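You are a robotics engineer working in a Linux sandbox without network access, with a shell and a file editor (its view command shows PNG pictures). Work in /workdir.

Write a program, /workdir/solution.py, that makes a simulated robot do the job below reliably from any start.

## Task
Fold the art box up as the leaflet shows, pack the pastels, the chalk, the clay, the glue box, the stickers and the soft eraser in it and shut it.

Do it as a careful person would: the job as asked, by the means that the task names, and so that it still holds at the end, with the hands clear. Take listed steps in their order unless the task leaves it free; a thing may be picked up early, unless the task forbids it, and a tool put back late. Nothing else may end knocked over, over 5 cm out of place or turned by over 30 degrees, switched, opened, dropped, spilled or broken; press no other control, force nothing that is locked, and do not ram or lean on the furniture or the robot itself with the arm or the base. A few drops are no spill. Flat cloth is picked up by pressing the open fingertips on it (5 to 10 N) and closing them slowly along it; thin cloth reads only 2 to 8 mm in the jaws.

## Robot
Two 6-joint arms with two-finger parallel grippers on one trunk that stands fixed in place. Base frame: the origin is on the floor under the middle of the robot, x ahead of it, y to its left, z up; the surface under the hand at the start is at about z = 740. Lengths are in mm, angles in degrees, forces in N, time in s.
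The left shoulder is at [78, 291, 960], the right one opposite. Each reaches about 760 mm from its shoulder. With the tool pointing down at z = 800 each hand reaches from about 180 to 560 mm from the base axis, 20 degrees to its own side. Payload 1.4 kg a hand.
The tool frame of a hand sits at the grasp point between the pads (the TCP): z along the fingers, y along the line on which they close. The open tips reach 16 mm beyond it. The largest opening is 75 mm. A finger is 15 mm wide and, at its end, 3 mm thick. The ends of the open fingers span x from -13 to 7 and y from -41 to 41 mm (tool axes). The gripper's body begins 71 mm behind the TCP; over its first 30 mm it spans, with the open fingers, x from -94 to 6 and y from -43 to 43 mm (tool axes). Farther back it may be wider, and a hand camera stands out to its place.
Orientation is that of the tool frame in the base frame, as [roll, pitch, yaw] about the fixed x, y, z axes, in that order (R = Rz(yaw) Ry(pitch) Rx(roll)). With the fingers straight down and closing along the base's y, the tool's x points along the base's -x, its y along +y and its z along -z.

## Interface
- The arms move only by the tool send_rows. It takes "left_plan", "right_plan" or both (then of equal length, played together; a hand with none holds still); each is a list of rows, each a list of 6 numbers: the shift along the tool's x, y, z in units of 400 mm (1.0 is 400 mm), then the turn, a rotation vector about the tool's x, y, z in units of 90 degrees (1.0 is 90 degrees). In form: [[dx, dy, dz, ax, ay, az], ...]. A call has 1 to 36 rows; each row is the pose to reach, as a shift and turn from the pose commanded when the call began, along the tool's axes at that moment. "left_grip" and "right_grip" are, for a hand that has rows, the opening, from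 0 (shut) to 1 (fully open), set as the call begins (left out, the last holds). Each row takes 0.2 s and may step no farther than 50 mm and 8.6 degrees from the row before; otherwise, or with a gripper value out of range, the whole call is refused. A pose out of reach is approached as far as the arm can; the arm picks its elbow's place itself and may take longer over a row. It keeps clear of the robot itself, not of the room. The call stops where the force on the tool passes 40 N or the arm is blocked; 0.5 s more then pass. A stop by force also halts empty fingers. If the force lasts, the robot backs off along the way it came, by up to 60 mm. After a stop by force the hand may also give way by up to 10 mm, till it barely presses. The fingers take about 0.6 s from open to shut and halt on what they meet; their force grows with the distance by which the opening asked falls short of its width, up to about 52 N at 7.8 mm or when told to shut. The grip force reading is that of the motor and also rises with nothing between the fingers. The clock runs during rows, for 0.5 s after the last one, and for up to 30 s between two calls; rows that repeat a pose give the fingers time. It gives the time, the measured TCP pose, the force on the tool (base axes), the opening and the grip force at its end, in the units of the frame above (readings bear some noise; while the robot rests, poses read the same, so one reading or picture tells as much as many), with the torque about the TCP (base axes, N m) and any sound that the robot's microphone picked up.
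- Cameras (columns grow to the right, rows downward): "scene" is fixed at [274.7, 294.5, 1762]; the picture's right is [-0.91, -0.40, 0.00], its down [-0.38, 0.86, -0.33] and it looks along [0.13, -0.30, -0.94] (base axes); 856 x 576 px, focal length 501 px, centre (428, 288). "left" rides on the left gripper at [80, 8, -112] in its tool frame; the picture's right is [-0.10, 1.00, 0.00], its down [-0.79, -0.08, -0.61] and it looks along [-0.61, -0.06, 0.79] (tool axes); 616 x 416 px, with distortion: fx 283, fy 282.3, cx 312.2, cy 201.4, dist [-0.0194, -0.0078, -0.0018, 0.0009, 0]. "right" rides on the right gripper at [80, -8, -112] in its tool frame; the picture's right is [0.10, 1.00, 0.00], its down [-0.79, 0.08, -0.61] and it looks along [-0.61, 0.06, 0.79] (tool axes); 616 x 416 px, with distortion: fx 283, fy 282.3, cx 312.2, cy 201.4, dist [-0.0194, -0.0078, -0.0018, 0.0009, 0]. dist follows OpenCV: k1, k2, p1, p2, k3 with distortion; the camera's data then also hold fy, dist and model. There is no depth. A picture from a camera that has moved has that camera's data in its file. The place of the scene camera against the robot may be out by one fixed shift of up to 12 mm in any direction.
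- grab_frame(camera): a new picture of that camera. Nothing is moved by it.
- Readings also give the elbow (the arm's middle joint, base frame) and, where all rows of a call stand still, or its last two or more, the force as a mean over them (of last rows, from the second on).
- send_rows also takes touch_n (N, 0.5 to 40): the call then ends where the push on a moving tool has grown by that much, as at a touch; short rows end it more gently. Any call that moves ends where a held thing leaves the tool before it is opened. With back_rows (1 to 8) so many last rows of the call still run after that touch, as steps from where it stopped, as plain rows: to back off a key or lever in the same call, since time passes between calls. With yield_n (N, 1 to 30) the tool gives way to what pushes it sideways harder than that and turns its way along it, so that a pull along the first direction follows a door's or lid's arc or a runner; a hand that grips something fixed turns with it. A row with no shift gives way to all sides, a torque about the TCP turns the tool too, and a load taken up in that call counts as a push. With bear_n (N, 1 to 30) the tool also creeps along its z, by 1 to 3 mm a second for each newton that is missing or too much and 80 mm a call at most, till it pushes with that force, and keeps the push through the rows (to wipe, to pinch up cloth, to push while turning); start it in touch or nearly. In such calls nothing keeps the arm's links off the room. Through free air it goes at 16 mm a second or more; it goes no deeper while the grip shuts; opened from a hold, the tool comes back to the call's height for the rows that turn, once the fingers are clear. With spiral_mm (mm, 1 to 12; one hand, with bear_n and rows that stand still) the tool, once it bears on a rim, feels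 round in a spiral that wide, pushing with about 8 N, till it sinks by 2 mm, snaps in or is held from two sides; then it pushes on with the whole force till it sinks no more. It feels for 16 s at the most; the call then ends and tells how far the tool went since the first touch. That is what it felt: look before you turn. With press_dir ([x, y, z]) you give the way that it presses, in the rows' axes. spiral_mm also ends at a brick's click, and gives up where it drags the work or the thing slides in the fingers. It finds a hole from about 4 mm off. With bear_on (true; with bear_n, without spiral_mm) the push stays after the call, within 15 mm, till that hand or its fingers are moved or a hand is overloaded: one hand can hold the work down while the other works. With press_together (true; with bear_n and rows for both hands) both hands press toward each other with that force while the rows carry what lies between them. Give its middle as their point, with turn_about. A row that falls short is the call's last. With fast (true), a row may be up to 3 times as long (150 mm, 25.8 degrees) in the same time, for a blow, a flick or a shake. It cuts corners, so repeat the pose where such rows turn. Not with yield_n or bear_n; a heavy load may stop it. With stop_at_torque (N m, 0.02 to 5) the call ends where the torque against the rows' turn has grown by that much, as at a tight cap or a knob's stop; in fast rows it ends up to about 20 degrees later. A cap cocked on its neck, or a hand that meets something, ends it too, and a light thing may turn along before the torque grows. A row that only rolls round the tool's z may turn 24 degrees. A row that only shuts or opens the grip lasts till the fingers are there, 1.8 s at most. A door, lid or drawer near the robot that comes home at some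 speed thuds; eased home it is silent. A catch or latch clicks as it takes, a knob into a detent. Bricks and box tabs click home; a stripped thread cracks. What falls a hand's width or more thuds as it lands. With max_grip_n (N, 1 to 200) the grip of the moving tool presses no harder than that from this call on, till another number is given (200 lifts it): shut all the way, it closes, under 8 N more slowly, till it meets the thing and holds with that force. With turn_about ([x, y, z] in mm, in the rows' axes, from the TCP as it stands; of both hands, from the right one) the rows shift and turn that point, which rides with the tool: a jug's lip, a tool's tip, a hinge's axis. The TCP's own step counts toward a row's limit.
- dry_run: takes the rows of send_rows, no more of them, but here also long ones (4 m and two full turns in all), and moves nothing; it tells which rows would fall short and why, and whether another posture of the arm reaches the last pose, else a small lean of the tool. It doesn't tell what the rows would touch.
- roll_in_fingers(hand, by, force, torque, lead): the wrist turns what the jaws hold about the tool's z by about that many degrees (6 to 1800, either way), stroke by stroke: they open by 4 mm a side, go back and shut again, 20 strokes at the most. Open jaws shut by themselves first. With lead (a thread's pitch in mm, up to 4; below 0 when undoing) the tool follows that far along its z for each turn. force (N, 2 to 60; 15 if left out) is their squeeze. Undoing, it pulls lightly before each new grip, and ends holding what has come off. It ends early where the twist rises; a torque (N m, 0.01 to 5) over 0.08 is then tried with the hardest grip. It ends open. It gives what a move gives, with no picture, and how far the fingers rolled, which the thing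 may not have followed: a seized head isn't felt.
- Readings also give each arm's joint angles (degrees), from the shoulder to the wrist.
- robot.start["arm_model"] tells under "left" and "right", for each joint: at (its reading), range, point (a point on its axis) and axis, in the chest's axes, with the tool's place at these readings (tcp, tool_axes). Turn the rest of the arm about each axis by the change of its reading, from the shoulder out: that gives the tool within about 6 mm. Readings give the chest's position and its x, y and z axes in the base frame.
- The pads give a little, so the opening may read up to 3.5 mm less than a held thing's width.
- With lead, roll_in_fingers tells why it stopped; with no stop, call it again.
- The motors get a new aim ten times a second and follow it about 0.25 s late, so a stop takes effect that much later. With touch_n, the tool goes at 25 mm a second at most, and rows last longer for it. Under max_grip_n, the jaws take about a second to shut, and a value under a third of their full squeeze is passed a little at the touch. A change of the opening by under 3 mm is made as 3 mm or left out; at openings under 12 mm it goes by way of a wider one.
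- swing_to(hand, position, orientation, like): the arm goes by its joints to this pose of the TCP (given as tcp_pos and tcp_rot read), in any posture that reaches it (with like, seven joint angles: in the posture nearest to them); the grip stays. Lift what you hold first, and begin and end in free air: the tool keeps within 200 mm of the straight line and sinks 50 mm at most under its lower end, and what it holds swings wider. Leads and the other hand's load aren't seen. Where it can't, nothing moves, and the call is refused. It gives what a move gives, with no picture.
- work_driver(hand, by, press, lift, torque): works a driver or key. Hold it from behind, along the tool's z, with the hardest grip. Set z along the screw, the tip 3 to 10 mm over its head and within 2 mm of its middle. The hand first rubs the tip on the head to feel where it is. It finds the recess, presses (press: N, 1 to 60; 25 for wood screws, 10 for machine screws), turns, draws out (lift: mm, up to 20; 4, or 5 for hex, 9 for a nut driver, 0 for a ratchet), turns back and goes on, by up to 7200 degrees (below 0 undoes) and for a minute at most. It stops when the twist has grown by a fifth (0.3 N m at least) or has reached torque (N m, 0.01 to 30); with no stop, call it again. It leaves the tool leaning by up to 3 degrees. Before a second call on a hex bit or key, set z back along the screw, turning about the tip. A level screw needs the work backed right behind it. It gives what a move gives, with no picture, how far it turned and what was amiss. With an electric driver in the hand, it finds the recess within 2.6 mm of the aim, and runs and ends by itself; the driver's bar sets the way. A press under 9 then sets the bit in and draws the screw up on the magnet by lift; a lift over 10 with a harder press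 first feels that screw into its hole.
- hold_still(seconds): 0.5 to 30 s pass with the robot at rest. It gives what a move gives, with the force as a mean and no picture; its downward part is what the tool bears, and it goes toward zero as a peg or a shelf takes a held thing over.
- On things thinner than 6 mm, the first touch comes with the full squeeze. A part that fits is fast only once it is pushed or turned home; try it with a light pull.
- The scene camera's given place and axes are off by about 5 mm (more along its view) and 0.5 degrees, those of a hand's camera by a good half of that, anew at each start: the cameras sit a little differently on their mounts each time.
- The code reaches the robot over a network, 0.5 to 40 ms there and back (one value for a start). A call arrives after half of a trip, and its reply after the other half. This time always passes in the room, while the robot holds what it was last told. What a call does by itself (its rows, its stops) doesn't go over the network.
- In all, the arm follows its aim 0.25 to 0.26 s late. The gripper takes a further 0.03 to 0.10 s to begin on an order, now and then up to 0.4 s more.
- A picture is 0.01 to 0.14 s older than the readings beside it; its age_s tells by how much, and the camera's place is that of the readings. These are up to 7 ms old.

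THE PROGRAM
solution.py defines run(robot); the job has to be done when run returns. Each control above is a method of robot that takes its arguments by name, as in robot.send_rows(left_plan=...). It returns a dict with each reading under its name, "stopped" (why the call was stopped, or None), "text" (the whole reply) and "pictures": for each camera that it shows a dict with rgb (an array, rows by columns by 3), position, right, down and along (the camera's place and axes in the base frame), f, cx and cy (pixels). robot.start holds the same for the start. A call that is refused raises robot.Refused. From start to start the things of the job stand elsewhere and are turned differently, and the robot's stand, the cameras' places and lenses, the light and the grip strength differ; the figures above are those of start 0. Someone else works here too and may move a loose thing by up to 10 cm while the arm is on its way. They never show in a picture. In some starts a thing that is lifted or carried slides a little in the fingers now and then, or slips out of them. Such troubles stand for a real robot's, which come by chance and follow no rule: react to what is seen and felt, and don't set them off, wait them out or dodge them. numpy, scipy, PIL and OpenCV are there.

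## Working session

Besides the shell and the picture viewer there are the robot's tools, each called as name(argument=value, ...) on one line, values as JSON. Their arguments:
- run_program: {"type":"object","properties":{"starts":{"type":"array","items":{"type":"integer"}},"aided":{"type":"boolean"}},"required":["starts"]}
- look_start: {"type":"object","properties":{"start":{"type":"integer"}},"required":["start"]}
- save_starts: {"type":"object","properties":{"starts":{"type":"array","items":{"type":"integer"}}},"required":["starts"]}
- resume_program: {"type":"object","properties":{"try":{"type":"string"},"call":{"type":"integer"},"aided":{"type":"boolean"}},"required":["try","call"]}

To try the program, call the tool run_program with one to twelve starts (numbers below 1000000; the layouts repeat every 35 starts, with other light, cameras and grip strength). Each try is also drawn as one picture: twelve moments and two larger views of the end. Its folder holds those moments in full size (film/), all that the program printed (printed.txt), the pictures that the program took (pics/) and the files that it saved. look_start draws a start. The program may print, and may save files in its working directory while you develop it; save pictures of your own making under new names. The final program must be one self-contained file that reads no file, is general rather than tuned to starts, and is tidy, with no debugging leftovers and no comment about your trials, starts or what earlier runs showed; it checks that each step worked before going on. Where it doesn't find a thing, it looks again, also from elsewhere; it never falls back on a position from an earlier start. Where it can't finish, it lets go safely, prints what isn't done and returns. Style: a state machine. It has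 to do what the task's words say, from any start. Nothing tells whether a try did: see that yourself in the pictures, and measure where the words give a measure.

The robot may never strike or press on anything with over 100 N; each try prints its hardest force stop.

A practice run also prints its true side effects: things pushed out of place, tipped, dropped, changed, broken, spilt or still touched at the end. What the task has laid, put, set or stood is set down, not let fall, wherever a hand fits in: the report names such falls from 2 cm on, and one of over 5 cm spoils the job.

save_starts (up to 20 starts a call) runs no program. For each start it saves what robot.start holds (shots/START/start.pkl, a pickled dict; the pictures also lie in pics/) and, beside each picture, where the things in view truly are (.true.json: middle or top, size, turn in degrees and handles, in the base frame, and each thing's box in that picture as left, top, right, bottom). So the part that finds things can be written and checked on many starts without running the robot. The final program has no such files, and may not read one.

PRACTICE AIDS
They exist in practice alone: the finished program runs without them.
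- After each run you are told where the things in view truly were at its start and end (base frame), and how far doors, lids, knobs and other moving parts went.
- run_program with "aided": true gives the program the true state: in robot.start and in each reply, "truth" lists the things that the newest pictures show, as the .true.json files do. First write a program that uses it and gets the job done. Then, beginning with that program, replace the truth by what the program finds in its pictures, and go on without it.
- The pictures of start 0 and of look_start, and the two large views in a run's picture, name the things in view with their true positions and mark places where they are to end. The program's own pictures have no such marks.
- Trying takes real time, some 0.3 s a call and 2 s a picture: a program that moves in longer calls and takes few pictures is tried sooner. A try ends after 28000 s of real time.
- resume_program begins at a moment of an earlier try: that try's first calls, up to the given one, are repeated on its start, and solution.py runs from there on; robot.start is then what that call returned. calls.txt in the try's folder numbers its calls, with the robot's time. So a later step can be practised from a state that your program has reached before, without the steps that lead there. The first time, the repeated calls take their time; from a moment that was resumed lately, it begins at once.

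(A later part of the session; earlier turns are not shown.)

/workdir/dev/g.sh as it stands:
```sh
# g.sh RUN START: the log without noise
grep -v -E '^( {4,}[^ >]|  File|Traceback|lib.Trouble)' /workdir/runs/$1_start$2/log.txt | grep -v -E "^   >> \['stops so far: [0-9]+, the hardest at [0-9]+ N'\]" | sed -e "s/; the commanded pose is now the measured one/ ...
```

run_program(starts=[3018], aided=true)

```text
start 3018: the program ran to its end; ended at 780 s after 409 calls; force stops 0; side effects: none; picture: runs/096_start3018/film.png
truly, at the start (base frame, mm): art box middle [410.0, -90.0, 741.0], turned 152.0 degrees; pastels middle [650.0, 228.0, 748.0], turned -2.0 degrees; art box inside top [409.0, -92.0, 743.0], turned 152.0 degrees; chalk middle [373.0, 310.0, 750.0], turned -175.0 degrees; clay middle [471.0, 400.0, 749.0], turned -46.0 degrees; glue box middle [653.0, -434.0, 750.0], turned -18.0 degrees; stickers middle [511.0, -399.0, 750.0], turned -99.0 degrees; soft eraser middle [573.0, -313.0, 748.0], turned -29.0 degrees; art box lid flap middle [258.0, -377.0, 741.0], turned to 0.0 degrees (shut 90.0, open 0.0); art box lid middle [306.0, -286.0, 741.0], turned to 0.0 degrees (shut 90.0, open 0.0); art box left lid wing middle [408.0, -344.0, 741.0], turned to 0.0 degrees (shut 90.0, open 0.0); art box right lid wing middle [201.0, -234.0, 741.0], turned to 0.0 degrees (shut 90.0, open 0.0); art box back wall middle [357.0, -190.0, 741.0], turned to -0.0 degrees (shut 90.0, open 0.0); art box left back ear middle [470.0, -250.0, 741.0], turned to 0.0 degrees (shut 90.0, open 0.0); art box right back ear middle [244.0, -130.0, 741.0], turned to 0.0 degrees (shut 90.0, open 0.0)
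truly, at the end (base frame, mm): art box middle [395.0, 69.0, 742.0], turned -156.0 degrees; pastels middle [650.0, 228.0, 748.0], turned -2.0 degrees; art box inside top [395.0, 67.0, 743.0], turned -156.0 degrees; chalk middle [373.0, 310.0, 750.0], turned -175.0 degrees; glue box middle [653.0, -434.0, 750.0], turned -18.0 degrees; stickers middle [511.0, -399.0, 750.0], turned -99.0 degrees; soft eraser middle [449.0, -479.0, 748.0], turned 0.0 degrees; art box left front ear middle [426.0, 176.0, 768.0], turned to 85.5 degrees (shut 90.0, open 0.0); art box wall top middle [336.0, 200.0, 742.0], turned to 0.1 degrees (shut 90.0, open 0.0); art box inner wall middle [324.0, 226.0, 742.0], turned to -0.0 degrees (shut 90.0, open 0.0); art box front wall middle [348.0, 172.0, 742.0], turned to -0.0 degrees (shut 90.0, open 0.0); art box right front ear middle [280.0, 130.0, 768.0], turned to 49.4 degrees (shut 90.0, open 0.0); art box left side middle [487.0, 110.0, 768.0], turned to 90.0 degrees (shut 90.0, open 0.0); art box right side middle [302.0, 27.0, 768.0], turned to 89.0 degrees (shut 90.0, open 0.0); art box right lid wing middle [379.0, -184.0, 742.0], turned to 0.1 degrees (shut 90.0, open 0.0); art box right back ear middle [328.0, -77.0, 768.0], turned to -39.8 degrees (shut 90.0, open 0.0)
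truly, parts that move: art box lid flap turns from 90 (shut) to 0 (open) degrees: 0 at the start, 0 to 0 on the way, 0 at the end; art box lid turns from 90 (shut) to 0 (open) degrees: 0 at the start, -0.1 to 0 on the way, -0 at the end; art box left lid wing turns from 90 (shut) to 0 (open) degrees: 0 at the start, 0 to 1.4 on the way, 1.3 at the end; art box right lid wing turns from 90 (shut) to 0 (open) degrees: 0 at the start, 0 to 0.1 on the way, 0.1 at the end; art box back wall turns from 90 (shut) to 0 (open) degrees: -0 at the start, -0 to 3 on the way, 0 at the end; art box left back ear turns from 90 (shut) to 0 (open) degrees: 0 at the start, -74.5 to 0 on the way, -38.8 at the end; art box right back ear turns from 90 (shut) to 0 (open) degrees: 0 at the start, -78.5 to 0 on the way, -39.8 at the end; art box right front ear turns from 90 (shut) to 0 (open) degrees: -0 at the start, -78.5 to 99.6 on the way, 49.4 at the end
```

```bash
cd /workdir; sh dev/g.sh 096 3018 200 | sed -n '/== raise_lid/,$p' | head -60
```

```text
(no output)
```

```bash
cd /workdir; sh dev/g.sh 096 3018 170 | sed -n '/== raise_sides/,$p' | head -75
```

```text
== raise_sides at call 154, 266 s, cpu 0.5
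  OFF right [130.7  25.6] call 164 [ 27.1  42.   99.6  26.3  74.  -39.1] [ 28.7  49.1 105.2  38.2  71.4 -36.1]
SNAP 6 far far_front_ear 0.81 [385. -52.] -24 err [-0.4  0.2  0.1] tilt 0 far=90 ffe=-39
  evidence [[140.0, 176.0], [35.0, 36.0]]
== raise_sides at call 166, 304 s, cpu 0.7
  CLOSE right 2 [-41.3 -10.6  14.6]
SNAP 7 near near_front_ear 0.82 [385. -51.] -24 err [-1.4  0.4  0.1] tilt 0 near=89 nfe=-40
  evidence [[62.0, 78.0], [32.0, 51.0]]
== raise_sides at call 174, 323 s, cpu 0.6
== front_ears at call 174, 323 s, cpu 0.0
plan 12
  grip: r tip [ 130.8 -111.5   36.6] err [2.  5.1 3.4] [ 0.8 -0.5 -0.2] F [1.1 0.9 0.1] w 2.0
  bent: r tip [ 83.1 -48.   36.2] err [ 5.5 -0.4  2.6] [-0.6 -1.6  0.2] F [0.9 0.1 1.1] w 2.0
SNAP 8 far_front_ear 0.76 [384. -51.] -24 err [-1.8  0.6  0. ] tilt 0 ffe=86
  evidence [[47.0, 53.0]]
== front_ears at call 187, 348 s, cpu 0.7
plan -28 (array([398., -51.]), -24)
  OFF left [55.9 10.7] call 191 [ 27.8  46.   94.9  27.7  54.1 -76.5] [ 26.8  50.6  95.7  21.1  63.8 -80.5]
  OFF left [105.9  16.6] call 192 [ 28.2  45.4  96.7  26.6  54.2 -76.2] [ 28.3  52.8 101.1  29.2  63.9 -78.2]
SNAP 9 look 0.80 [385. -51.] -24 err [-0.9  0.8  0.1] tilt 0 
plan -28 (array([392., -51.]), -24)
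  OFF left [58.6 11.7] call 196 [ 27.5  47.3  92.5  30.3  53.5 -76.8] [ 26.4  51.8  93.4  22.4  63.7 -81. ]
  OFF left [103.8  16.2] call 197 [ 27.9  46.4  95.   28.3  53.5 -76.3] [ 27.9  54.   98.9  30.5  63.9 -78.7]
SNAP 10 look 0.80 [386. -50.] -24 err [-0.8  1.1  0.1] tilt 0 near=92/89
plan -27 (array([393., -50.]), -24)
  OFF left [61.9 12.6] call 201 [ 27.3  48.5  90.4  32.5  53.  -76.8] [ 25.9  53.   91.1  23.7  63.6 -81.4]
  OFF left [101.6  15.8] call 202 [ 27.5  47.6  92.9  30.6  52.9 -76.5] [ 27.5  55.2  96.7  31.8  63.8 -79.2]
SNAP 11 look 0.79 [386. -51.] -24 err [-0.8  0.5  0. ] tilt 0 near=92/89
plan -27 (array([393., -51.]), -24)
  OFF left [65.1 13.6] call 206 [ 27.   49.8  88.1  34.9  52.5 -77.2] [ 25.5  54.3  88.8  25.1  63.5 -81.9]
  OFF left [100.1  15.3] call 207 [ 27.1  48.8  90.8  32.8  52.4 -76.9] [ 27.1  56.5  94.4  33.1  63.7 -79.7]
SNAP 12 look 0.80 [387. -51.] -24 err [-0.9  0.6  0.2] tilt 0 near=92/89
PRINT front_ears: the left hand cannot reach its work
== recover at call 207, 395 s, cpu 6.8
SNAP 13 far_front_ear near_front_ear 0.85 [387. -52.] -24 err [-0.5 -0.2 -0.4] tilt 0 ffe=86 nfe=-39
SNAP 14 far_front_ear near_front_ear 0.84 [387. -52.] -24 err [-0.1 -0.   0.2] tilt 0 near=92/89 ffe=85 nfe=-37/-40
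  evidence [[36.0, 39.0], [48.0, 70.0]]
== front_ears at call 219, 410 s, cpu 1.1
plan -21
  CLOSE right 0 [-126.6 -117.4   34.2]
  grip: r tip [-119.2 -119.4   38.7] err [1.1 2.  4.8] [ 0.6 -0.2 -0.7] F [-0.9  0.5  1.7] w 2.0
  bent: r tip [-54.3 -72.6  37.7] err [3.9 3.2 5.5] [ 0.8 -1.5 -0.4] F [-1.1  1.6  3.1] w 2.0
SNAP 15 near_front_ear 0.80 [385. -51.] -24 err [-1.8  0.1 -0. ] tilt 0 nfe=50
  evidence [[43.0, 53.0]]
== front_ears at call 234, 439 s, cpu 0.8
plan -2 (array([399., -51.]), -24)
  OFF left [53.6  9.2] call 238 [ 28.2  46.2  93.9  29.9  54.8 -81.1] [ 27.1  50.8  95.1  23.2  63.  -84.9]
  OFF left [105.2  16.4] call 239 [ 28.5  45.4  96.2  28.3  54.5 -81. ] [ 28.7  52.9 100.5  31.1  63.3 -82.7]
SNAP 16 look 0.79 [386. -51.] -24 err [-0.8  0.4 -0.1] tilt 0 
plan -1 (array([400., -51.]), -24)
  OFF left [59.  11.9] call 243 [ 27.4  48.9  89.3  34.9  52.9 -81.6] [ 26.2  53.2  90.5  25.9  62.8 -85.9]
  OFF left [100.6  15.1] call 244 [ 27.6  48.1  91.4  33.5  52.8 -81.6] [ 27.8  55.3  96.   33.6  63.2 -83.7]
SNAP 17 look 0.79 [387. -51.] -24 err [-1.   0.5 -0.1] tilt 0 
plan 2 (array([387., -63.]), -24)
  OFF left [45.8  3.9] call 248 [ 29.4  48.4  89.5  34.1  54.7 -80.1] [ 31.5  53.6  91.   27.3  56.1 -82. ]
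  OFF left [100.3  14.1] call 249 [ 29.   48.3  90.5  33.5  54.9 -79.7] [ 29.2  56.3  94.5  33.8  63.4 -82.1]
SNAP 18 look 0.79 [386. -56.] -24 err [-1.1 -0.3 -0. ] tilt 0 
plan -1 (array([400., -56.]), -24)
  OFF left [63.4 12.9] call 253 [ 27.9  52.1  83.   40.3  53.2 -81.2] [ 26.7  56.7  84.1  28.9  63.  -85.3]
  OFF left [97.9 13.7] call 254 [ 28.2  51.   85.9  37.9  53.2 -80.3] [ 28.3  58.8  89.8  36.5  63.3 -83.1]
SNAP 19 look 0.80 [389. -56.] -24 err [-0.8  0.4 -0.1] tilt 0 
PRINT front_ears: the left hand cannot reach its work
== recover at call 254, 483 s, cpu 4.4
SNAP 20 far_front_ear near_front_ear 0.87 [389. -57.] -24 err [-1.1 -0.3 -0.4] tilt 0 ffe=86 nfe=50
SNAP 21 far_front_ear near_front_ear 0.85 [390. -57.] -24 err [-0.2 -0.1  0.1] tilt 0 ffe=85 nfe=50
  evidence [[36.0, 39.0], [28.0, 35.0]]
== front_ears at call 266, 500 s, cpu 1.2
plan 4 (array([404., -57.]), -24)
  OFF left [53.6  9.6] call 273 [ 28.3  47.2  92.   30.6  54.3 -80.8] [ 27.5  51.7  93.4  23.9  63.2 -84.4]
  OFF left [106.9  16.5] call 274 [ 28.7  46.4  94.3  28.9  54.4 -80.5] [ 29.1  53.8  98.8  31.8  63.4 -82.2]
SNAP 22 look 0.81 [389. -57.] -24 err [-0.5 -0.  -0. ] tilt 0 
plan 4 (array([403., -57.]), -24)
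  OFF left [59.4 11.3] call 278 [ 27.9  49.6  87.7  35.3  53.2 -81.5] [ 26.6  54.1  88.8  26.7  62.9 -85.4]
  OFF left [102.4  15.4] call 279 [ 28.   48.8  90.1  33.5  53.2 -81. ] [ 28.2  56.2  94.4  34.4  63.3 -83.2]
SNAP 23 look 0.81 [390. -56.] -24 err [-0.5  0.1  0.2] tilt 0 
```

```bash
cd /workdir; sh dev/g.sh 096 3018 150 | sed -n '1,/== raise_sides/p' | grep -E "work|drag |SNAP|landed|side|PRINT" | tail -14; sh dev/g.sh 096 3018 150 | grep -E "PRINT" | sort | uniq -c; sed -n 24,197p src/j_work.py | grep -v "^$"; grep -n "def drag_path" -A10 src/h_moves.py; grep -n "def press_path" -A8 src/h_moves.py
```

```text
== plan_work at call 74, 114 s, cpu 25.3
work [400. -50.] -20 [(404, -22, 4), (400, -50, -20)] {'soft eraser'} ['soft eraser'] 0
SNAP 0 look 0.94 [409.  87.] 28 err [ 0.1 -0.1 -0. ] tilt 0 
drag 9 2 [404. -22.] 4
SNAP 1 look 0.95 [418. -17.] 8 err [ 0.9 -0.2 -0. ] tilt 0 
SNAP 2 look 0.95 [417. -17.] 8 err [-0.  0. -0.] tilt 0 
drag 9 2 [400. -50.] -20
SNAP 3 look 0.96 [411. -57.] -14 err [1.4 0.5 0. ] tilt 0 
SNAP 4 look 0.95 [409. -57.] -14 err [0.1 0.  0. ] tilt 0 
== hook_side at call 129, 214 s, cpu 0.4
  side: l tip [-105.9   19.8   94.5] err [ 7.  -1.8  6.7] [-0.1 -1.7 -0.2] F [ 3.1 -1.1 -0.5] w 2.0
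  landed: l tip [-111.5   28.8   32.1] err [ 7.2 -2.2  9.9] [-0.2 -1.9  0. ] F [-1.7  0.1  6.7] w 2.0
SNAP 5 near far 0.86 [399. -52.] -20 err [1.  0.4 0.1] tilt 0 far=18 near=56
== raise_sides at call 154, 266 s, cpu 0.5
      6 PRINT front_ears: the left hand cannot reach its work
    def hold_down(self, arm, path, opening):
        self.approach(arm, path, opening)
        self.follow(arm, path[1], wait=1)
        self.follow(arm, path[2:], stride=5, wait=1)
    def hook(self, arm, path):
        self.approach(arm, path, HOOK_OPENING)
        self.follow(arm, path[1], wait=1)
        self.follow(arm, path[2:4], stride=5, wait=1)
        self.follow(arm, path[4:6], stride=5, wait=1)
        self.follow(arm, path[6:], stride=8, turn=5)
    def settle(self, arm, T):
        """Goes to a pose close by and makes up for the arm's friction; gives the shift that this took."""
        self.go({arm: T}, stride=10, wait=1)
        miss = (T[:3, 3] - arm.pose[:3, 3]) * [1, 1, 0]
        if np.linalg.norm(miss) > 1.5:
            self.go({arm: pose(miss) @ T}, wait=1)
        return pose(miss)
    def drag(self, paths, checks=()):
        """Draws something along the table under the shut fingers of one hand or both.
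        It ends early if at one of the steps in checks the fingers have come off.
        """
        for arm in filter(paths.get, (self.right, self.left)):
            self.grip(arm, 0, 1)
            self.travel(arm, paths[arm][0].pose)
            paths[arm] = steps(paths[arm], self.settle(arm, paths[arm][1].pose))
        self.go({arm: path[2] for arm, path in paths.items()}, stride=5, wait=1)
        [self.rep('poked', arm) for arm in paths]
        for first, last in zip((3, *checks), (*checks, None)):
            if all(arm.pose[2, 3] > arm.goal[2, 3] - 12 for arm in paths):
                self.go({arm: path[first:last] for arm, path in paths.items()}, stride=10, turn=3, wait=2)
                [self.rep('drawn', arm) for arm in paths]
        self.go({arm: [up(arm.pose, 3), up(arm.pose, 40)] for arm in paths}, stride=8)
    def drag_margin(self, arm, poses, force):
        """The joints' margins while a hand draws something through some poses, and as it is lifted off."""
        q = arm.pushing(arm.solve(poses)[0], pull_along(poses, force))
        return np.min([slack_of(q) + 4, arm.trunk_room(q) - 16, arm.solve(up(poses, 40))[1] + 4], 0)
    def best_pokes(self, arm, floors, rows):
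        """The poses of a hand that stays on one spot of the card, as far as it can, through some places of the box."""
        def flat_under(spot):
            return any(abs(self.box[name][2, 2]) > 0.995 and outside(self.box.corners(name)[:, :2], app(self.box.floor, spot)) < -10
                       for name in NAMES)
        best = -np.inf, []
        for spot, stance in itertools.product(filter(flat_under, itertools.product((0, -65, 65), rows, [CARD / 2])), STANCES):
            points = np.array([app(floor, spot) for floor in floors])
            poses = pokes(arm, points, *stance)
            margins = np.minimum(self.drag_margin(arm, poses, 12), self.table.depth(points) - 15)
            if margins[0] > 6:
                margins = np.min([margins] + [self.margin(arm, up(poses, height), 0, skip=['partner']) for height in (0, 40)], 0)
            count = (margins > 6).cumprod().sum()
            worth = 30 * count + margins[:count].min(initial=20) + (abs(spot[1]) - abs(spot[0])) / 12 - abs(stance[0]) / 4
            best = max(best, (worth, poses[:count]), key=lambda pair: pair[0])
        return best[1]
    def plan_drag(self, place):
        """The places through which the box can be drawn toward a place, and the hands' poses.
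        The box lags behind the fingers, so they go farther than it is to. One hand alone cannot turn it.
        """
        here, front, back, lag = self.box.floor, (-115, -55), (113, 175, 230, 280), 0.8
        for goal, rows in ((place, {self.left: back, self.right: front}), (pose(place[:3, 3], here[:3, :3]), {self.right: front + (55,)})):
            travel = max(np.linalg.norm(app(goal, spot) - app(here, spot)) for spot in ([0, -115, 0], [0, 280, 0]))
            parts = np.linspace(0, np.clip(230 / (travel + 1), 0.5, 1 / lag), 9)
            poses = {arm: self.best_pokes(arm, [blend(here, goal, part) for part in parts], rows[arm]) for arm in rows}
            count = min(map(len, poses.values())) if len(rows) > 1 else min(len(poses[self.right]), 4)
            if count > 2:
                return [blend(here, goal, lag * part) for part in parts[:count]], {arm: path[:count] for arm, path in poses.items()}
        raise NoWay('the hands cannot draw the box to its place')
    def drag_box(self, floors, poses, force):
        self.drag({arm: drag_path(path, force) for arm, path in poses.items()})
        self.box, self.pressing = self.box.but(floors[-1]), False
        self.look(2.5 * ON_TABLE)
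    def hold_floor(self, place):
        """Holds the floor down with the left hand; a box that has strayed from its place is drawn back first."""
        if (gap(self.box.floor, place) > [35, 8]).any():
            self.lift_off(self.left, 70 * self.pressing)
            self.drag_box(*self.plan_drag(place), 10)
            self.rest(self.right)
        if not self.pressing:
            on_top = (opening for opening in (OPEN, 50, 25) if self.table.depth(app(self.box.floor, [-opening / 2 - 4, 84, 0])) > 28)
            self.hold_down(self.left, FLOOR_PRESS, next(on_top, 0))
            self.pressing = True
    def hold_front(self):
        if self.hold is None:
            self.approach(self.right, up(FRONT_HOLD, 55), 28)
            self.follow(self.right, FRONT_HOLD, wait=1)
            self.grip(self.right, 0, max_grip_n=200)
            self.rep('front', self.right)
            if not 5 < self.right.opening < 14:
                raise Trouble('the front wall is not in the jaws')
            self.hold = FRONT_HOLD
        if self.pressing:
            self.lift_off(self.left, 70)
            self.pressing = False
    def release_front(self):
        if self.hold is not None:
            self.grip(self.right, 30)
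            self.lift_off(self.right, 55)
            self.hold = None
    def room_for(self, box, fixed_only=False):
        """The least room round a box."""
        rim = rim_of(box)[::4]
        return min(block.room(rim, 0).min() for block in [TRUNK, self.table] + ([] if fixed_only else self.things()))
    def leeway(self, box):
        """What it is worth that a box leaves room round itself, and over each thing for a hand."""
        rim = rim_of(box)[::4]
        rooms = [block.room(rim * [1, 1, 0] + [0, 0, block.pose[2, 3]], 0).min() for block in self.things()]
        return min(self.room_for(box), 40) / 5 + sum(min(room - 60, 0) / 4 for room in rooms)
    def places(self, wanted=None):
        """The places (worth, pose) for the box: the nearer to the wanted place or to where it is, the better.
        At a wanted place it is let go, so the table has to reach under its back wall, where the lid weighs on it.
        """
        here = self.box.floor
        if self.hold is None:
            shifts = itertools.product((0, 7, 14, 21), (0, -12, 12)) if self.pressing else [(0, 0)]
            return [(-5 * any(shift) - np.hypot(*shift) / 8, pose([*shift, 0]) @ here) for shift in shifts]
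        grid = itertools.product(range(345, 521, 25), range(-180, 96, 25), range(-38, 46, 8))
        places = [T for T in itertools.starmap(on_table, grid) if self.table.depth(T[:3, 3]) > 70]
        if wanted is None:
            return [(0, here)] + [(-3 - gap(here, T) @ [0.02, 0.1], T) for T in places]
        return [(self.leeway(self.box.but(T)) - gap(wanted, T) @ [0.1, 0.25] + min(self.table.depth(app(T, [0, 100, 0])) - 35, 0), T)
                for T in [here] + places]
    def best_way(self, arm, ways, places=None):
        """The best of some ways to do a step: (worth, place for the box, way), or None."""
        partner, options, best = self.other(arm), [], None
        costs, spots = map(np.array, zip(*places or [(0, self.box.floor)]))
        @functools.cache
        def free(k):
            boxes = (self.box.but(blend(self.box.floor, spots[k], part)) for part in (1, 0.7, 0.35))
            return k == 0 or min(self.room_for(box, fixed_only=self.pressing) for box in boxes) > 12
        for way in ways:
            if self.hold is not None and way.partner is None:
                way = way._replace(partner=[box.floor @ self.hold for box in way.states])
            slack = arm.solve(spots[:, None] @ poses_of(way.path))[1].min(1)
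            if way.partner:
                slack = np.minimum(slack, partner.solve(spots[:, None] @ np.array(way.partner))[1].min(1))
            options += [(way.worth + costs[k], min(slack[k], 12), k, way) for k in np.flatnonzero(slack > 2)]
        options = (option for option in sorted(options, key=lambda option: -option[0] - option[1]) if free(option[2]))
        for worth, margin, k, way in itertools.islice(options, 1500):
            least = max(2, best[0] - worth) if best else 2
            if best and margin <= least:
                break
            postures = arm.solve(spots[k] @ poses_of(way.path))[0]
            others = partner.solve(spots[k] @ np.array(way.partner))[0] if way.partner else [None] * len(postures)
            for box, q, opening, other in list(zip(way.states, postures, way.openings, others))[::-1]:
                box = box.but(spots[k] @ box.floor)
                margin = min(margin, self.room(arm, q, opening, box, other, PANELS))
                if other is not None and margin > least:
                    margin = min(margin, self.room(partner, other, 20, touching=PANELS, skip=[*PANELS, 'partner']))
                if self.hold is not None and margin > least:
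                    margin = min(margin, self.room_for(box))
                if margin <= least:
                    break
            else:
                best = worth + margin, spots[k], way
        return best
334:def drag_path(poses, force):
335-    """The fingers come down on something, press on it and draw it along."""
336-    pull = pull_along(poses, force)
337-    return steps([up(poses[0], 40), up(poses[0], 8), Step(poses[0], force * DOWN)] + [Step(T, pull) for T in poses[1:]])
28:def press_path(x, y, R, force):
29-    """The fingertips come down on the card and hold it on the table."""
30-    T = tip_at([x, y, CARD / 2], R)
31-    return [Step(up(T, 40)), Step(up(T, 8)), Step(T), Step(T, (0, 0, -force))]
32-
33-
34-HOOK_OPENING = 40
35-# lift of the card, lean, roll and heading of the hand, push along the card and across it, advance under the card
36-HOOK_SIDE = ((4, 8, -4, 8, 4.5, 0.5, 0), (4, 8, 25, 8, 4.5, 0.5, 0), (7, 18, 25, -3, 4.5, 0.7, 0),
```

```bash
cd /workdir; ls; ls src dev | head -120; wc -l src/*.py; ls runs | tail -20
```

```text
__pycache__
bak
dev
pics
runs
shots
solution.py
src
start0
dev:
__pycache__
all.py
base.py
brief.py
build.py
c1.py
cast.py
ck.py
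coll.py
core.py
e1.py
e10.py
e11.py
e12.py
e13.py
e14.py
e15.py
e16.py
e17.py
e18.py
e19.py
e2.py
e20.py
e21.py
e22.py
e3.py
e4.py
e5.py
e6.py
e7.py
e8.py
e9.py
ed.py
fake.py
g.sh
geo.py
harness.py
harness2.py
job.py
l.sh
lib.py
log.txt
map.py
mk.py
mk2.py
mock.py
mont.py
mot.py
ov.py
p1.py
p_.py
plan.py
q1.py
q10.py
q11.py
q12.py
q13.py
q14.py
q15.py
q16.py
q17.py
q18.py
q19.py
q2.py
q20.py
q21.py
q22.py
q23.py
q24.py
q3.py
q30.py
q31.py
q32.py
q33.py
q34.py
q35.py
q36.py
q37.py
q4.py
q40.py
q5.py
q6.py
q7.py
q8.py
q9.py
rec.py
rv.py
save.sh
shots.py
show.py
sv.py
t.sh
t1.py
t10.py
t11.py
t12.py
t13.py
t14.py
t15.py
t16.py
t2.py
t3.py
t4.py
t5.py
t6.py
t7.py
t8.py
t9.py
tb.py
tb2.py
tb3.py
th.py
top.py
top2.py
treg.py
usex.sh
v1.py
v10.py
v11.py
   147 src/a_math.py
   133 src/b_arm.py
    96 src/c_box.py
   140 src/d_view.py
   232 src/e_track.py
   232 src/e_where.py
   257 src/f_body.py
   337 src/h_moves.py
   243 src/i_survey.py
   529 src/j_work.py
   542 src/k_job.py
  2888 total
088_start3011
089_start2433
090_start2445
091_start2433
092_start2444
093_start2428
094_start2433
095_start3012
095_start3013
095_start3014
095_start3015
095_start3016
095_start3017
095_start3018
095_start3019
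095_start3020
095_start3021
095_start3022
095_start3023
096_start3018
```

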